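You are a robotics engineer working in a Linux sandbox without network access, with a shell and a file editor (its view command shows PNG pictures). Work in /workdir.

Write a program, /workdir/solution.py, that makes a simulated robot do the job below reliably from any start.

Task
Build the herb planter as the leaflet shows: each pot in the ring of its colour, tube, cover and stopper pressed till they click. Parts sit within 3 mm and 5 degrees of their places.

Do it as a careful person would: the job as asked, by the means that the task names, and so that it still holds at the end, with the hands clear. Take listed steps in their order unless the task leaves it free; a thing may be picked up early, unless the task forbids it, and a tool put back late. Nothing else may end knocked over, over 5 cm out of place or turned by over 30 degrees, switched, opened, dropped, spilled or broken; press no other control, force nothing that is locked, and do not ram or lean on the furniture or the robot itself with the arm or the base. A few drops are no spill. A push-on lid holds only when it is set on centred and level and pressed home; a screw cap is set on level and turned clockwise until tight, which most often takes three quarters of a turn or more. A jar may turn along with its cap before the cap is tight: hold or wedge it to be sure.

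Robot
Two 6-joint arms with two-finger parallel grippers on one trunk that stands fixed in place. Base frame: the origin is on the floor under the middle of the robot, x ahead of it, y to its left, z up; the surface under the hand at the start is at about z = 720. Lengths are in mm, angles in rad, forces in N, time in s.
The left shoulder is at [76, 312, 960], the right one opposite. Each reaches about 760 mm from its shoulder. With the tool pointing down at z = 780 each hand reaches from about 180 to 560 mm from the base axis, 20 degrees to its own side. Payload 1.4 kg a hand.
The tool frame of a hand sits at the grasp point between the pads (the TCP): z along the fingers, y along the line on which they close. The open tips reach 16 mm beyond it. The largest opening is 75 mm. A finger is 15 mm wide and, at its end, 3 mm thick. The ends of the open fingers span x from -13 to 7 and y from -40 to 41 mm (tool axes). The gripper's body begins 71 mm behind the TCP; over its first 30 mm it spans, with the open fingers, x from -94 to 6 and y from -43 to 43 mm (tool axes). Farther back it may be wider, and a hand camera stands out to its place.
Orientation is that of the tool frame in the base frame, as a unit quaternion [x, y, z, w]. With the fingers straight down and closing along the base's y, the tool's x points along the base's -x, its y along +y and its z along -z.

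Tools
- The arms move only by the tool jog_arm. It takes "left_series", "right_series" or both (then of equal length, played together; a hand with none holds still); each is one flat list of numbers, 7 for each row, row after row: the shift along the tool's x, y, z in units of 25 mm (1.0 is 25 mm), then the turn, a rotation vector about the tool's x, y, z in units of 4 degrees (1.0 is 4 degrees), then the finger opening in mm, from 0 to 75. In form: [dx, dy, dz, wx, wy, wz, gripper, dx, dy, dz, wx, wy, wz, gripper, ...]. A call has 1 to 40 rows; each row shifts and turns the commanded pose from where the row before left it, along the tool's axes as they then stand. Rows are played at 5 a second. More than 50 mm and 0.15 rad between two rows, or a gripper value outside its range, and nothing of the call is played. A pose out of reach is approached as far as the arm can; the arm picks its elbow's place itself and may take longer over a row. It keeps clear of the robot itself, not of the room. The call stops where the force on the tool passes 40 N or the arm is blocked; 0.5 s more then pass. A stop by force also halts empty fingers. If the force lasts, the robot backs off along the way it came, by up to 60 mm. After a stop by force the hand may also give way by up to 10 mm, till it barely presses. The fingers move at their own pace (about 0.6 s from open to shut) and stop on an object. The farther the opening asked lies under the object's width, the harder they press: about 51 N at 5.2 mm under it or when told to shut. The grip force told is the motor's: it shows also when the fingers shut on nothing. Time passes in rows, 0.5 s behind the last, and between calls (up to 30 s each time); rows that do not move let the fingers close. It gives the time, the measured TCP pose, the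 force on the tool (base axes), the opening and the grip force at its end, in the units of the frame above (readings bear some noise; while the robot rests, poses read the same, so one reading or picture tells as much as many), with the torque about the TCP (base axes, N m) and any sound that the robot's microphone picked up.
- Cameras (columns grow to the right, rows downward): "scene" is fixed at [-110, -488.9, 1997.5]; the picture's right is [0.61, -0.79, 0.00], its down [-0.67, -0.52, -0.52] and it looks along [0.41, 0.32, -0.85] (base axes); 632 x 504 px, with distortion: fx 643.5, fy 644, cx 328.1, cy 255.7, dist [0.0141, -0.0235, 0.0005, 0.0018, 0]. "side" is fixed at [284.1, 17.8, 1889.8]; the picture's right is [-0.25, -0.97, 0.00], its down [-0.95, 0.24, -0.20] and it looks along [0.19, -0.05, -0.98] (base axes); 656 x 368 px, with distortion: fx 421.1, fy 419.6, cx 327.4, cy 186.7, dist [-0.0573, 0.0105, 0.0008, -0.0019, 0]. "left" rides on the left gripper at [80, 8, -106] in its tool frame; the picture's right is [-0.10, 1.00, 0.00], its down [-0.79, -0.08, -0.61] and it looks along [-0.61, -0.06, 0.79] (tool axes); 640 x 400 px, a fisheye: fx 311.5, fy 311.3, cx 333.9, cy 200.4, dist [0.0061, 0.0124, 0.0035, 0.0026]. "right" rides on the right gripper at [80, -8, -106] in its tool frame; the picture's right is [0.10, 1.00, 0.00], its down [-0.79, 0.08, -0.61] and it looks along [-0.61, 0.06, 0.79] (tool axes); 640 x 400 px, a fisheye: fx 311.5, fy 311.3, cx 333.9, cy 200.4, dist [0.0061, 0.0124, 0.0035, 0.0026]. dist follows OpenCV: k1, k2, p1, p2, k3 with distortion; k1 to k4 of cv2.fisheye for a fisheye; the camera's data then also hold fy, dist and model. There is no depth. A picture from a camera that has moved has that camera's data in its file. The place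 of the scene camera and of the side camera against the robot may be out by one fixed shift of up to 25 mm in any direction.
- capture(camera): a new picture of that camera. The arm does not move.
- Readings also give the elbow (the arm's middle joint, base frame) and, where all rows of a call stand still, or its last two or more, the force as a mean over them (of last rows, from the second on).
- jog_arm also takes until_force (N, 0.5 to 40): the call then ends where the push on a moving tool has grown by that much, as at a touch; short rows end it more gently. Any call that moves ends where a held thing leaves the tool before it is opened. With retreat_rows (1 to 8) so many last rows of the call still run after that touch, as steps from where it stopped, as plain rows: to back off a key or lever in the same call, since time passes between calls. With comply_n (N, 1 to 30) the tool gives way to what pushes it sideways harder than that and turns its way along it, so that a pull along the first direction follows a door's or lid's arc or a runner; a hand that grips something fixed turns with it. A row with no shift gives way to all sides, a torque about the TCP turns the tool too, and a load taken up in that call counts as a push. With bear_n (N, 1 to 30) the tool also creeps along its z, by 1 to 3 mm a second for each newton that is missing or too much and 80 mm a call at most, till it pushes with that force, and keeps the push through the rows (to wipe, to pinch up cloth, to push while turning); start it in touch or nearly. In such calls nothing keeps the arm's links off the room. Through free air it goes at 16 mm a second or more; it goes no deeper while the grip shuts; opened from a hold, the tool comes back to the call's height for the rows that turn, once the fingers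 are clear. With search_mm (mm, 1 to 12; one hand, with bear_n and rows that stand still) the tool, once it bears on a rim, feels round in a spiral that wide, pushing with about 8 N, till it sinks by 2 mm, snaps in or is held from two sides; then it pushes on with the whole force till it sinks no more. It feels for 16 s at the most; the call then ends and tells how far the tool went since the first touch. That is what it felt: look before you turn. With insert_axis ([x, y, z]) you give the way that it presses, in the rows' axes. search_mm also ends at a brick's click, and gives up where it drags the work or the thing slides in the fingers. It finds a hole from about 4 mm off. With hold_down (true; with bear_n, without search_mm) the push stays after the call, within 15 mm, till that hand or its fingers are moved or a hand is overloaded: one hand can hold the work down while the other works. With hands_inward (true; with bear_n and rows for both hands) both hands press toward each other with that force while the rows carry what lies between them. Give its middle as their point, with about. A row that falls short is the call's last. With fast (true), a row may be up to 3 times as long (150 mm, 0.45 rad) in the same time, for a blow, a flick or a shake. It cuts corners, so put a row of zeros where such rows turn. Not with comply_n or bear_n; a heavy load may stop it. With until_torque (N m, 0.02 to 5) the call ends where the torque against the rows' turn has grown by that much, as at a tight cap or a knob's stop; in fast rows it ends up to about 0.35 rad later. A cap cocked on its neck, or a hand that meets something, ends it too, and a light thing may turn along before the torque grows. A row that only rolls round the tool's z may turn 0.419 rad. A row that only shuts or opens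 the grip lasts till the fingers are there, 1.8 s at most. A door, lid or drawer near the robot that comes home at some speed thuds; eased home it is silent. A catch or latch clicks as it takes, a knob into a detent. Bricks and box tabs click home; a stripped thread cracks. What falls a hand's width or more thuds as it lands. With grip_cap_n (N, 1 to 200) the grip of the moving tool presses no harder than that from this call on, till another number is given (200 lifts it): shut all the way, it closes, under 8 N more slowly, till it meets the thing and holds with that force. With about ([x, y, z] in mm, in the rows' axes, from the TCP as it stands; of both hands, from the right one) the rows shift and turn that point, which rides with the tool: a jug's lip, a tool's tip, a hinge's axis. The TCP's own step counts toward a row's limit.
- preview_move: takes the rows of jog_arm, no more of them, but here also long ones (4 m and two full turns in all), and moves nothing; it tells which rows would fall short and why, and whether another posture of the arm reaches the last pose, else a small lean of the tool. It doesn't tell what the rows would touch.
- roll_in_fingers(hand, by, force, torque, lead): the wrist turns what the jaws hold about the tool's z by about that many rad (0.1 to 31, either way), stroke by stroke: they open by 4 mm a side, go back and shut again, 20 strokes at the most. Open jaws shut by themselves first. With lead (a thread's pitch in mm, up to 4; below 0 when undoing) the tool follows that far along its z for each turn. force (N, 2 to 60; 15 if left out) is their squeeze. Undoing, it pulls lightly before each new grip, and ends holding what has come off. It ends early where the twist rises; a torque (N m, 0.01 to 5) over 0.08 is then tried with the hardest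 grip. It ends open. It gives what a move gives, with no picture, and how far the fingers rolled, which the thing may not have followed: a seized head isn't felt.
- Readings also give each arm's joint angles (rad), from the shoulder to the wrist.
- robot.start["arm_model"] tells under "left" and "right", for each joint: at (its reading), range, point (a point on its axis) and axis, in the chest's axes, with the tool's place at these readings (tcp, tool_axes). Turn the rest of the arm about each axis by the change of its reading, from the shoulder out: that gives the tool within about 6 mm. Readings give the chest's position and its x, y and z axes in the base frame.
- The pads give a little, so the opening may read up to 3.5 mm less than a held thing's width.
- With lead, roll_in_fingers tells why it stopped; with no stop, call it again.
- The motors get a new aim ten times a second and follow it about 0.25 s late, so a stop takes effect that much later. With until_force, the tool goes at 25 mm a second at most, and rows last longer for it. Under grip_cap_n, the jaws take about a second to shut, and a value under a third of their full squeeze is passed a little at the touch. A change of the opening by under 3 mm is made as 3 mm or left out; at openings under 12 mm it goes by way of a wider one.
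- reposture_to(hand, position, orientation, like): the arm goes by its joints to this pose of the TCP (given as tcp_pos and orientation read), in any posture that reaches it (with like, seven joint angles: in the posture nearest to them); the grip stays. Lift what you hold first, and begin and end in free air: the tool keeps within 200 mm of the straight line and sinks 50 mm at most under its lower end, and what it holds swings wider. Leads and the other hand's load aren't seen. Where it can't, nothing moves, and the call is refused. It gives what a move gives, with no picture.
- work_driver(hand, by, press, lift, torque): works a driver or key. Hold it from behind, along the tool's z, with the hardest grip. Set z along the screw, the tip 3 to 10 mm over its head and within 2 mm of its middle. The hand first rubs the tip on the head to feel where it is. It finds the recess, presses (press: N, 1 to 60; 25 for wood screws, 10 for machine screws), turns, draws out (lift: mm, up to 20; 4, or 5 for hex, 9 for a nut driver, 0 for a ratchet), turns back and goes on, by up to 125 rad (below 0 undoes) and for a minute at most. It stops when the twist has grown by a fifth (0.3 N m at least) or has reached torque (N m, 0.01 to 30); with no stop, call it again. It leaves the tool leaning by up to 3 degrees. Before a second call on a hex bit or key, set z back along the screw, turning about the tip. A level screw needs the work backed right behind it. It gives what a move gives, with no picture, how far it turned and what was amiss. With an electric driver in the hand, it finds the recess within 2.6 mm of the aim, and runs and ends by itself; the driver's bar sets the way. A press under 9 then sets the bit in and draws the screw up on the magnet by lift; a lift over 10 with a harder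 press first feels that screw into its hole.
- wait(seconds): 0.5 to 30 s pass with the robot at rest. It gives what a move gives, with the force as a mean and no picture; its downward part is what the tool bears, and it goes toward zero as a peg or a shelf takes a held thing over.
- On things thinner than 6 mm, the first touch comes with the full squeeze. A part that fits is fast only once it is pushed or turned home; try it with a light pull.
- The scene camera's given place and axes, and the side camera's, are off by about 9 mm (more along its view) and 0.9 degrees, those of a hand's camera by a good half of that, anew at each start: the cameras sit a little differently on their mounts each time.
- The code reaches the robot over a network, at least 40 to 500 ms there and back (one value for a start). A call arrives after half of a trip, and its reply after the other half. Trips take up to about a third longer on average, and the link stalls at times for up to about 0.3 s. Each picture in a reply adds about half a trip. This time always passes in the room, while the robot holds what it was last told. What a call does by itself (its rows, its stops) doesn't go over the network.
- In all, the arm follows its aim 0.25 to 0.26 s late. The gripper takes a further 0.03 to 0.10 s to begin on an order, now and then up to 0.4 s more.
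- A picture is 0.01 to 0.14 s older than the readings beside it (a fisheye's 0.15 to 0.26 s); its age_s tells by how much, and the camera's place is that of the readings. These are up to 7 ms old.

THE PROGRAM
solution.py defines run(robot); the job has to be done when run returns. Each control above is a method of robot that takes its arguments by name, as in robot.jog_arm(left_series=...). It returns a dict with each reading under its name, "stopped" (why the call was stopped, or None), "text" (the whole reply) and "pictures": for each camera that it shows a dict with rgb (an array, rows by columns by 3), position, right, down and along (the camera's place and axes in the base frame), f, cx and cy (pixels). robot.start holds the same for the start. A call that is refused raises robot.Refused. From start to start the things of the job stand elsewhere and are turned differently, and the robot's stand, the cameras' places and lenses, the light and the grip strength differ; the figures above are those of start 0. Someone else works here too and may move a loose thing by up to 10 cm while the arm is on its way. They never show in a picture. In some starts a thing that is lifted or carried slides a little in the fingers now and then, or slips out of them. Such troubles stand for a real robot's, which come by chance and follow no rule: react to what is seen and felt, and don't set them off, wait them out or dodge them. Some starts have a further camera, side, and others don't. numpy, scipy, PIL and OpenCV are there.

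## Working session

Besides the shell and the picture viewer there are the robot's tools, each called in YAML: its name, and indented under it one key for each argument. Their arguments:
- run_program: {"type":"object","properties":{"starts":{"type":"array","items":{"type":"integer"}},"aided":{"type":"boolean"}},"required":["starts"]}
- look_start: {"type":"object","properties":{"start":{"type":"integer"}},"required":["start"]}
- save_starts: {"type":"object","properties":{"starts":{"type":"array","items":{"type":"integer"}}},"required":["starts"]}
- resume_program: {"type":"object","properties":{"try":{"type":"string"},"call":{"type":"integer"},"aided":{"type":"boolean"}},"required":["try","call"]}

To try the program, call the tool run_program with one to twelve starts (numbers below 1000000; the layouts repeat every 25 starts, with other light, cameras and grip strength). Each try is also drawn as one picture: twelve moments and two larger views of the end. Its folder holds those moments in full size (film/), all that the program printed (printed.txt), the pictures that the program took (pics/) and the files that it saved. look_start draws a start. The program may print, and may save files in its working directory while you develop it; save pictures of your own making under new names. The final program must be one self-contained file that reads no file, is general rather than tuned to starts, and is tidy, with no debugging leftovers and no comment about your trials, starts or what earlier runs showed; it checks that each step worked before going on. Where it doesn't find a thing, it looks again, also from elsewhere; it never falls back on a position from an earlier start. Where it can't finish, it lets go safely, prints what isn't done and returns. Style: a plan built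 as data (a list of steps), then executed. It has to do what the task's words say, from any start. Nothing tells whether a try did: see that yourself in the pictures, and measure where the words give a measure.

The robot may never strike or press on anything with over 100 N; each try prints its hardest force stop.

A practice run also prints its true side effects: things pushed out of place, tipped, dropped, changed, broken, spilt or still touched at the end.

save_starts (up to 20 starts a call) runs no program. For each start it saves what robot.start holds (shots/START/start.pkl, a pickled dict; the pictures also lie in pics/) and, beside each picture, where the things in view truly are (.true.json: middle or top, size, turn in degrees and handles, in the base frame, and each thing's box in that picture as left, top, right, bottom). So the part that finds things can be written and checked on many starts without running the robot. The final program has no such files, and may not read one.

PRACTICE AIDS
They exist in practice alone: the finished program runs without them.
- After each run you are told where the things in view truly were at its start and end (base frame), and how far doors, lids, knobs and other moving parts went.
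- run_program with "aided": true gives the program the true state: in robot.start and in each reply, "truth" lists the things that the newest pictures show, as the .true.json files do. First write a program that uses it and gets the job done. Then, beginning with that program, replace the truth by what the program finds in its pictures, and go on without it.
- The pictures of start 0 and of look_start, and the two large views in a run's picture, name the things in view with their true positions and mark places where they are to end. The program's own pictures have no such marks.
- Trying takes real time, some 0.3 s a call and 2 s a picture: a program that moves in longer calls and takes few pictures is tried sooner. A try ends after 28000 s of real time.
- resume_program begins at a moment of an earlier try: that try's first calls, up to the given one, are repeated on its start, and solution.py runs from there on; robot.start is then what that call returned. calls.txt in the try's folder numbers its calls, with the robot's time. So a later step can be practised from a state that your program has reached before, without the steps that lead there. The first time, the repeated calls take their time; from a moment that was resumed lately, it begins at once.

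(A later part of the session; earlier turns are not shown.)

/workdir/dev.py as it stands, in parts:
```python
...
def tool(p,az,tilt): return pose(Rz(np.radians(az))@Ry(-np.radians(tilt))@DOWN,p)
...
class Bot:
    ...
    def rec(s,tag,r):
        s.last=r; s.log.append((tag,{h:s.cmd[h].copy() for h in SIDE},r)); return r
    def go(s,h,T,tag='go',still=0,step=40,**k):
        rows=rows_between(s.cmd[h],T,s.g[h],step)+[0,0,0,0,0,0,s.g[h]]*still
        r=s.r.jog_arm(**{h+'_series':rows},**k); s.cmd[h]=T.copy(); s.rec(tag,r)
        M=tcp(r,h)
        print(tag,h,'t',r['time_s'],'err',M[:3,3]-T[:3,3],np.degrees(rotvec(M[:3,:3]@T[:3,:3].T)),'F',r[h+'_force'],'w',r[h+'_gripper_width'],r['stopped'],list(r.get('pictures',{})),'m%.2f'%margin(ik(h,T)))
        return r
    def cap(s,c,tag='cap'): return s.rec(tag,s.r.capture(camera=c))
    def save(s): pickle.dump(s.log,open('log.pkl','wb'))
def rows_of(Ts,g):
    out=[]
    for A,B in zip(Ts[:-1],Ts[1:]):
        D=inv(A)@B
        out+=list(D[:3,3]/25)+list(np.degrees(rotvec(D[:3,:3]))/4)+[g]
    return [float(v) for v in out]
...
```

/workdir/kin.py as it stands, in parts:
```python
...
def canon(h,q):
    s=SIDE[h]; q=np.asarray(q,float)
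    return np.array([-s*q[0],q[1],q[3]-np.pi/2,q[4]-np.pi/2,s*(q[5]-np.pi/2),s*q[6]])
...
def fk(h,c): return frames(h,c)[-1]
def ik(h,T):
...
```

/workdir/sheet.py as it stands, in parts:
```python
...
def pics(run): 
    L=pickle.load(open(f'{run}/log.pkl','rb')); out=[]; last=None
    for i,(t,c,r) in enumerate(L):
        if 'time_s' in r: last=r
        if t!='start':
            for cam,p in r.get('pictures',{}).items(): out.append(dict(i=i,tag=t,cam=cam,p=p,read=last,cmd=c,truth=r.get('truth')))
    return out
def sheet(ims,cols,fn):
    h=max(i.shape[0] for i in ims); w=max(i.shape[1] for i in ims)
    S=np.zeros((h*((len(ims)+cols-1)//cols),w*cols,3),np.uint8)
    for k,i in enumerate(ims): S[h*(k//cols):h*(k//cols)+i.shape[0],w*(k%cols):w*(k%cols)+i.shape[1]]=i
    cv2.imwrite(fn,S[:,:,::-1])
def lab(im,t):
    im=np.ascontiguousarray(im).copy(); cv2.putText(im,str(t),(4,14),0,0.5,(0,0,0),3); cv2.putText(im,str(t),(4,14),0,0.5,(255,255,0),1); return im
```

View /workdir/start0/pics/000_scene.png

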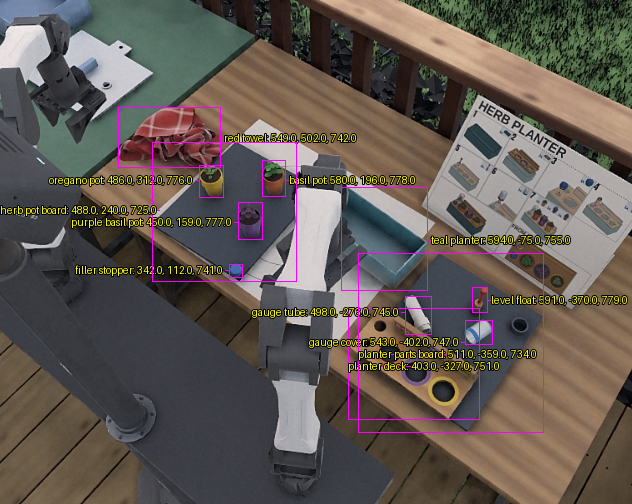

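```bash
cd /workdir && cat sheet.py prof.py col.py; python - <<'E'
import json,glob,numpy as np
for s in range(25):
    T={}
    for f in glob.glob(f'shots/{s}/pics/*.true.json'):
        for t in json.load(open(f))['things']: T[t['name']]=t
    def f(n):
        t=T.get(n)
        if not t: return '-'
        return '%d,%d/%d'%(t['centre'][0],t['centre'][1],t['yaw'])+('^%d'%t['tilt'] if t['tilt'] not in (0,88,90) else '')
    print(s,*[k+':'+f(n) for k,n in (('P','teal planter'),('D','planter deck'),('o','basil pot'),('p','purple basil pot'),('y','oregano pot'),('F','level float'),('T','gauge tube'),('C','gauge cover'),('S','filler stopper'))])
E
```

```text
import sys,pickle,cv2,numpy as np
def pics(run): 
    L=pickle.load(open(f'{run}/log.pkl','rb')); out=[]; last=None
    for i,(t,c,r) in enumerate(L):
        if 'time_s' in r: last=r
        if t!='start':
            for cam,p in r.get('pictures',{}).items(): out.append(dict(i=i,tag=t,cam=cam,p=p,read=last,cmd=c,truth=r.get('truth')))
    return out
def sheet(ims,cols,fn):
    h=max(i.shape[0] for i in ims); w=max(i.shape[1] for i in ims)
    S=np.zeros((h*((len(ims)+cols-1)//cols),w*cols,3),np.uint8)
    for k,i in enumerate(ims): S[h*(k//cols):h*(k//cols)+i.shape[0],w*(k%cols):w*(k%cols)+i.shape[1]]=i
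    cv2.imwrite(fn,S[:,:,::-1])
def lab(im,t):
    im=np.ascontiguousarray(im).copy(); cv2.putText(im,str(t),(4,14),0,0.5,(0,0,0),3); cv2.putText(im,str(t),(4,14),0,0.5,(255,255,0),1); return im
from ba1 import *
g=np.array([-48,19,86,-16,31,23.5,-100,22,13.3,-100,-28,10.3])
Ps=pics('runs/006_start1'); D=pose(Rz(np.radians(-88)),[371,-239,742]); D1=D@pose(Rz(np.radians(2.6)),[0,0,0])
def truecam(i):
    p=Ps[i]['p']; T,*_=fit(p,inv(campose(p))@D1,g); return D@inv(T)
def side(p,C,o,a,hw=30,hl=55,k=7):
    a=unit(a); v=C[:3,3]-o; n=unit(v-a*(v@a)); x=np.cross(a,n)
    F=pose(np.stack([x,a,n],1),o)
    return grid(rectify(p,inv(F)@C,0,-hw,hw,-hl,hl,k),-hw,hl,k,5)
if __name__=='__main__':
    ims=[]
    a=np.array([np.cos(np.radians(70)),np.sin(np.radians(70)),0.03])
    for i in (1,12): ims.append(side(Ps[i]['p'],truecam(i),np.array([467,-208,745]),a,25,55))
    a=np.array([np.cos(np.radians(80)),np.sin(np.radians(80)),0])
    for i in (15,16): ims.append(side(Ps[i]['p'],truecam(i),np.array([493,-340,747]),a,25,55))
    for i in (5,): ims.append(side(Ps[i]['p'],truecam(i),np.array([532,-242,779]),[0,0,1],25,55))
    sheet(ims,5,'v/a.jpg')
from sheet import *
from vis import *
from dev import tcp
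ims=[]
for s in (0,1,3,5,7,8,9,12,14,16,18,21):
    d=pickle.load(open(f'shots/{s}/start.pkl','rb')); im=np.full((400,480,3),255,np.uint8)
    for h in SIDE:
        p=d['pictures'][h]; rgb=cv2.GaussianBlur(p['rgb'].astype(np.float32),(0,0),.8)
        g=np.median(rgb[372:398,230:430].reshape(-1,3),0); print(s,h,g,np.percentile(rgb[:300].reshape(-1,3),98,axis=0),end=' | ')
        rgb=rgb*g.mean()/g
        v,u=np.mgrid[:400,:640]; W=onplane(p,campose(p),np.stack([u,v],-1),740)
        flat=np.abs(cv2.Laplacian(rgb,-1,ksize=3)).sum(2)+np.abs(cv2.Sobel(rgb,-1,1,0)).sum(2)+np.abs(cv2.Sobel(rgb,-1,0,1)).sum(2)<150
        m=(W[...,0]>270)&(W[...,0]<660)&(abs(W[...,1])<430)&flat&(v<330)
        c=rgb[m]; L=np.log(c+8); a=L[:,0]-L[:,1]; b=L[:,2]-L[:,1]
        im[np.clip(200-b*130,0,399).astype(int),np.clip(220+a*130,0,479).astype(int)]=np.clip(c,0,235)
    print()
    for k in np.arange(-1.5,2,.5): im[::5,int(220+k*130)]=0; im[min(399,max(0,int(200-k*130))),::5]=0
    ims.append(lab(im,s))
sheet(ims,4,'v/a.png')
0 P:594,-75/-95 D:403,-327/-91 o:580,196/60 p:450,159/-12 y:486,312/-16 F:591,-370/-90 T:498,-276/-33 C:543,-402/162 S:342,112/136
1 P:565,50/-90 D:371,-239/-88 o:564,235/58 p:444,236/-131 y:319,229/70 F:532,-242/-88 T:467,-208/160 C:493,-340/-100 S:566,305/-83
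2 P:544,-7/-90 D:372,-290/-90 o:536,255/154 p:307,180/-100 y:353,371/-174 F:532,-299/-90 T:530,-368/119 C:480,-250/-107 S:619,156/-28^65
3 P:565,0/-90 D:349,-377/-128 o:528,302/72 p:394,230/-99 y:624,295/91 F:515,-314/-96 T:535,-365/-107 C:416,-175/-13 S:571,194/-81
4 P:551,-60/-99 D:444,-403/-80 o:553,150/-88 p:380,187/116 y:639,231/167 F:575,-389/-90 T:559,-312/155 C:562,-250/-162 S:558,333/131
5 P:546,-6/-84 D:368,-274/-93 o:568,169/94 p:309,219/119 y:347,360/-122 F:516,-329/-89 T:616,-408/-87^98 C:509,-402/-55 S:539,369/-150
6 P:519,-196/-92 D:365,-496/-96 o:310,119/42 p:558,240/117 y:483,37/-73 F:524,-522/-96 T:578,-546/130 C:574,-426/-85 S:416,23/-87
7 P:515,-50/-90 D:290,-383/-91 o:526,211/-68 p:393,179/-94 y:554,131/97 F:486,-364/-91 T:388,-386/35 C:447,-297/-96 S:382,249/-53
8 P:565,0/-90 D:321,-317/-79 o:531,178/119 p:426,164/95 y:347,106/9^79 F:525,-295/-84 T:509,-379/144 C:440,-289/-38 S:367,220/117
9 P:544,-113/-96 D:368,-457/-119 o:531,273/84 p:503,146/-168 y:612,101/153 F:511,-424/-92 T:571,-411/99 C:578,-319/-129 S:358,57/-159
10 P:546,-49/-83 D:375,-388/81 o:296,216/-118 p:483,165/-28 y:384,319/113 F:528,-370/-96 T:539,-420/73 C:477,-442/56 S:458,296/148
11 P:515,-12/-89 D:351,-325/-80 o:687,237/80^79 p:547,213/85 y:391,108/-166^79 F:524,-320/-85 T:535,-368/-46 C:590,-379/144 S:531,329/-93
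12 P:546,-13/-93 D:363,-328/-102 o:528,385/-91 p:348,269/134 y:405,161/46 F:530,-315/-93 T:490,-373/-60 C:538,-207/-10 S:366,400/-101
13 P:515,0/-90 D:270,-291/76 o:415,156/180 p:650,233/-80^79 y:307,220/180 F:468,-311/-96 T:513,-183/62^87 C:484,-363/-164 S:338,319/51
14 P:515,-50/-90 D:263,-396/94^6 o:470,201/169 p:331,312/61 y:623,328/-98^79 F:469,-343/-86 T:508,-292/164 C:283,-231/-38 S:344,166/141
15 P:538,-74/-95 D:327,-264/-92 o:445,233/-27 p:458,110/13 y:376,123/-57 F:513,-419/-91 T:571,-295/46^87 C:465,-438/19 S:535,257/-19
16 P:541,-6/-89 D:360,-329/121 o:525,391/82 p:596,332/175 y:332,289/53 F:513,-311/-93 T:554,-364/-142 C:548,-251/-32 S:453,348/100
17 P:600,-52/-88 D:362,-249/92^5 o:498,133/86 p:410,130/127 y:604,300/108 F:571,-346/-85 T:509,-273/-4 C:508,-381/-5 S:457,265/-123
18 P:546,-13/-90 D:341,-218/-84 o:406,285/-14 p:372,175/-104 y:404,372/-18 F:535,-300/-90 T:433,-404/120 C:465,-263/151 S:588,322/-114
19 P:538,-57/-92 D:381,-407/99 o:585,331/-7 p:444,184/-86 y:558,226/-167 F:518,-351/-88 T:504,-444/179^87 C:579,-240/-76 S:380,352/117
20 P:549,-16/-89 D:385,-200/-98 o:418,74/-165^79 p:357,247/118 y:581,179/69 F:517,-331/-93 T:407,-367/56 C:573,-281/124 S:331,382/3
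21 P:591,34/-8 D:469,-378/-94 o:506,262/139 p:548,176/77 y:391,153/-43 F:628,-399/-94 T:671,-372/-10 C:564,-343/45 S:415,348/67
22 P:562,-2/-89 D:380,-307/-89 o:507,253/-180 p:430,175/-171 y:384,280/88 F:540,-315/-89 T:570,-178/112 C:476,-184/-4 S:571,300/-180
23 P:540,-3/-97 D:381,-222/-179 o:367,343/102 p:561,381/-64 y:661,322/89^79 F:521,-311/-91 T:456,-363/85 C:566,-250/-5 S:494,222/-152
24 P:545,1/-84 D:344,-239/-88 o:382,165/-116 p:300,197/13 y:591,270/-35 F:525,-313/-95 T:547,-372/-131 C:580,-218/146 S:483,274/6
```

```bash
cd /workdir && python - <<'E'
from sheet import *
P=pics('runs/006_start1')
sheet([lab(P[i]['p']['rgb'],i) for i in (2,5,12,15,19,22)],2,'v/a.jpg')
sheet([lab(P[i]['p']['rgb'],i) for i in (21,24,26,27,28,29)],2,'v/b.jpg')
E
```

```text
(no output)
```

View /workdir/v/a.jpg

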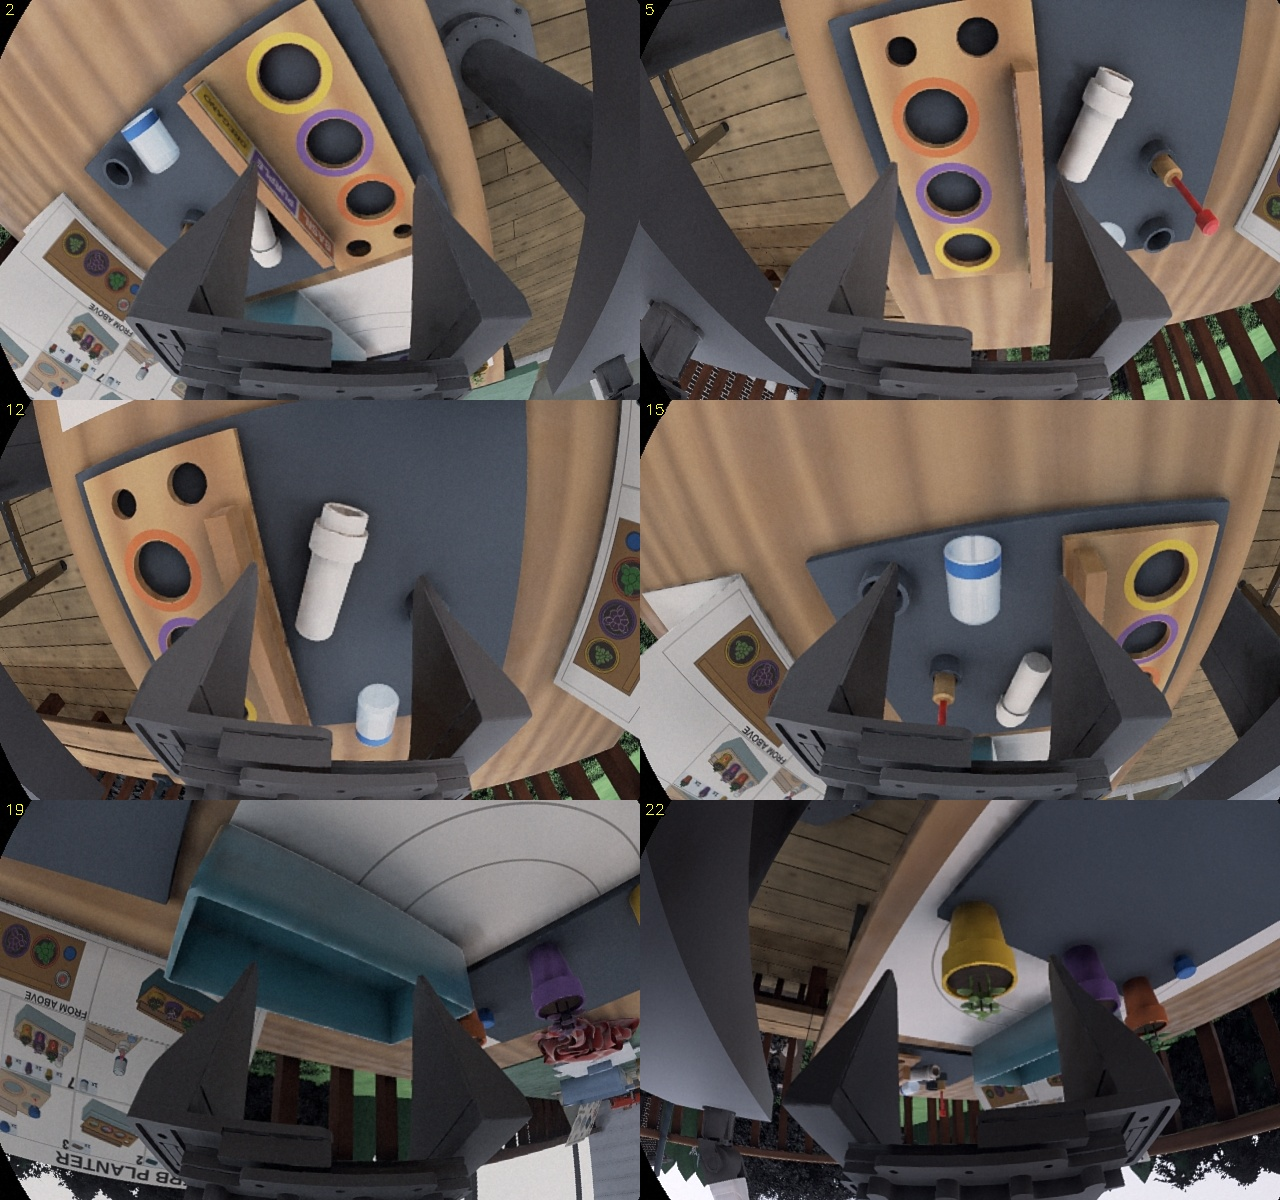

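View /workdir/v/b.jpg

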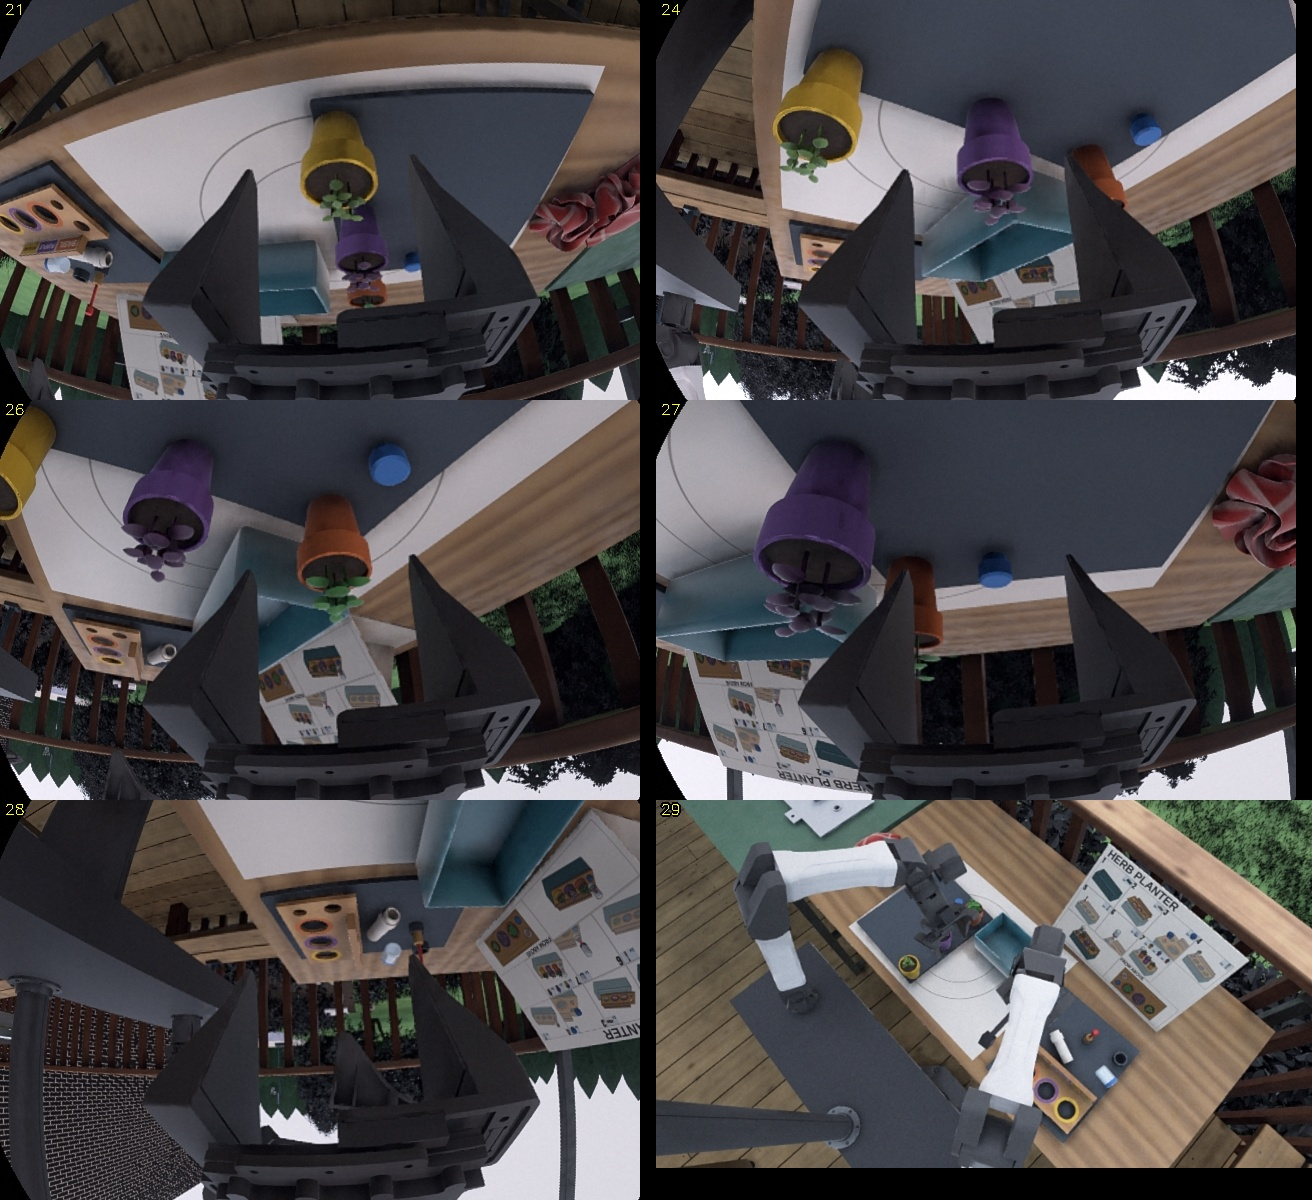

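```bash
cd /workdir && cat > solution.py <<'E'
import sys; sys.path.insert(0,'/workdir')
from dev import *
D=np.radians([.3,1.15,.55,.85,.6,.55])
def run(robot):
    b=Bot(robot); h='right'
    tr={t['name']:t for t in robot.start['truth']}
    P=np.array(tr['teal planter']['centre'])
    f=open('dbg.txt','w')
    def J(cs,g=75):
        Ts=[b.cmd[h]]+[fk(h,c) for c in cs]
        r=robot.jog_arm(**{h+'_series':rows_of(Ts,g)}); b.cmd[h]=Ts[-1]; b.rec('j',r)
        if r['stopped']: print(r['stopped'])
        return canon(h,r[h+'_joint angles'])
    rng=np.random.default_rng(0)
    X=tool([420,-120,860],30,10); b.go(h,X,quiet=True); c0=ik(h,X)
    for name,s,back,n in (('a',np.array([1,1,-1,1,1,1]),1.0,2),('b',np.array([1,1,-1,1,1,1]),1.0,5),('c',np.array([-1,-1,1,-1,-1,-1]),1.0,3),('d',np.array([1,1,-1,1,1,1]),0.5,3)):
        E=[]
        for i in range(7):
            c=c0+np.radians(rng.uniform(-.4,.4,6))
            lo=c-s*(D+np.radians(back))
            q=J([lo,lo]+[c+s*(D-np.radians(back)*(1-(k+1)/n)) for k in range(n)]+[c+s*D])
            E.append(np.degrees(q-c))
        q2=canon(h,robot.wait(seconds=3)[h+'_joint angles'])
        E=np.array(E); print(name,'mean',E.mean(0),'sd',E.std(0),'creep',np.degrees(q2-q))
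    # slow creeping in one direction
    for step in (.1,.2):
        s=np.array([1,1,-1,1,1,1]); c=ik(h,b.cmd[h]); q0=J([c])
        for i in range(8):
            c=c+s*np.radians(step); q=J([c,c]); print('creep',step,np.degrees(q-q0)*s,file=f); q0=q
    b.g[h]=0
    b.go(h,tool([P[0]-15,P[1],870],30,40)); b.go(h,tool([P[0]-15,P[1],775],30,35),lin=True)
    b.go(h,tool([P[0]-200,P[1],775],30,20),lin=True,step=10,still=2)
    b.go(h,tool([P[0]-170,P[1],880],30,20),lin=True)
    b.cap('right'); b.save()
E
rm -rf runs/00[1-5]*
```

```text
(no output)
```

run_program:
  starts: [22]
  aided: true

```text
start 22: the program ran to its end; ended at 117 s after 56 calls; force stops 0; side effects: none; picture: runs/010_start22/film.png
truly, at the start (base frame, mm): teal planter middle [562.0, -2.0, 755.0], turned -89.0 degrees; planter deck middle [380.0, -307.0, 751.0], turned -89.0 degrees; basil pot middle [507.0, 253.0, 778.0], turned -180.0 degrees; purple basil pot middle [430.0, 175.0, 777.0], turned -171.0 degrees; oregano pot middle [384.0, 280.0, 776.0], turned 88.0 degrees; level float middle [540.0, -315.0, 779.0], turned -89.0 degrees; gauge tube middle [570.0, -178.0, 745.0], turned 112.0 degrees; gauge cover middle [476.0, -184.0, 747.0], turned -4.0 degrees; filler stopper middle [571.0, 300.0, 741.0], turned -180.0 degrees; planter parts board middle [460.0, -306.0, 734.0], turned -89.0 degrees; herb pot board middle [455.0, 290.0, 725.0], turned -90.0 degrees; red towel middle [499.0, 552.0, 742.0], its own corners [[456.0, 447.0, 746.0], [587.0, 487.0, 723.0], [509.0, 514.0, 780.0], [400.0, 660.0, 723.0]], 19% lying open
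truly, at the end (base frame, mm): teal planter middle [434.0, 5.0, 755.0], turned -94.0 degrees; planter deck middle [380.0, -307.0, 751.0], turned -89.0 degrees; basil pot middle [507.0, 253.0, 778.0], turned -180.0 degrees; purple basil pot middle [430.0, 175.0, 777.0], turned -171.0 degrees; oregano pot middle [384.0, 280.0, 776.0], turned 88.0 degrees; level float middle [540.0, -315.0, 779.0], turned -89.0 degrees; gauge tube middle [570.0, -178.0, 745.0], turned 112.0 degrees; gauge cover middle [476.0, -184.0, 747.0], turned -4.0 degrees; filler stopper middle [571.0, 300.0, 741.0], turned -180.0 degrees; herb pot board middle [455.0, 290.0, 725.0], turned -90.0 degrees; planter parts board middle [460.0, -306.0, 734.0], turned -89.0 degrees; red towel middle [499.0, 552.0, 742.0], its own corners [[456.0, 447.0, 746.0], [587.0, 487.0, 723.0], [509.0, 514.0, 780.0], [400.0, 660.0, 723.0]], 19% lying open
a mean [ 0.01  0.12  0.53  0.15 -0.11 -0.17] sd [0.05 0.13 0.16 0.1  0.13 0.09] creep [ 0.    0.06 -0.17  0.11  0.    0.  ]
b mean [-0.08  0.23  0.28  0.31 -0.14 -0.07] sd [0.13 0.18 0.2  0.2  0.16 0.16] creep [ 0.    0.   -0.11  0.    0.    0.11]
c mean [ 0.03  0.6  -0.49  0.    0.   -0.01] sd [0.13 0.15 0.2  0.2  0.09 0.1 ] creep [ 0.   -0.11  0.06  0.    0.    0.  ]
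d mean [-0.13  0.57 -0.47  0.51 -0.13  0.02] sd [0.06 0.18 0.26 0.14 0.11 0.08] creep [0.   0.11 0.   0.11 0.11 0.11]
go right t 108.1 err [-8.7 -8.9  0.8] [-1.25  2.04  0.72] F [-4.1, -2.5, 0.3] w 0.0 None []
go right t 109.7 err [-8.5 -8.1 -3. ] [-1.49  1.97  0.36] F [-3.5, -2.9, -0.4] w 0.0 None []
go right t 114.8 err [33.5  9.4  8. ] [ 2.46 -5.97 -1.35] F [5.9, 1.0, 1.0] w 0.0 None []
go right t 116.4 err [ 6.1  9.4 -8.4] [ 0.87 -1.81 -0.76] F [-0.1, 0.0, -0.4] w 0.0 None []
```

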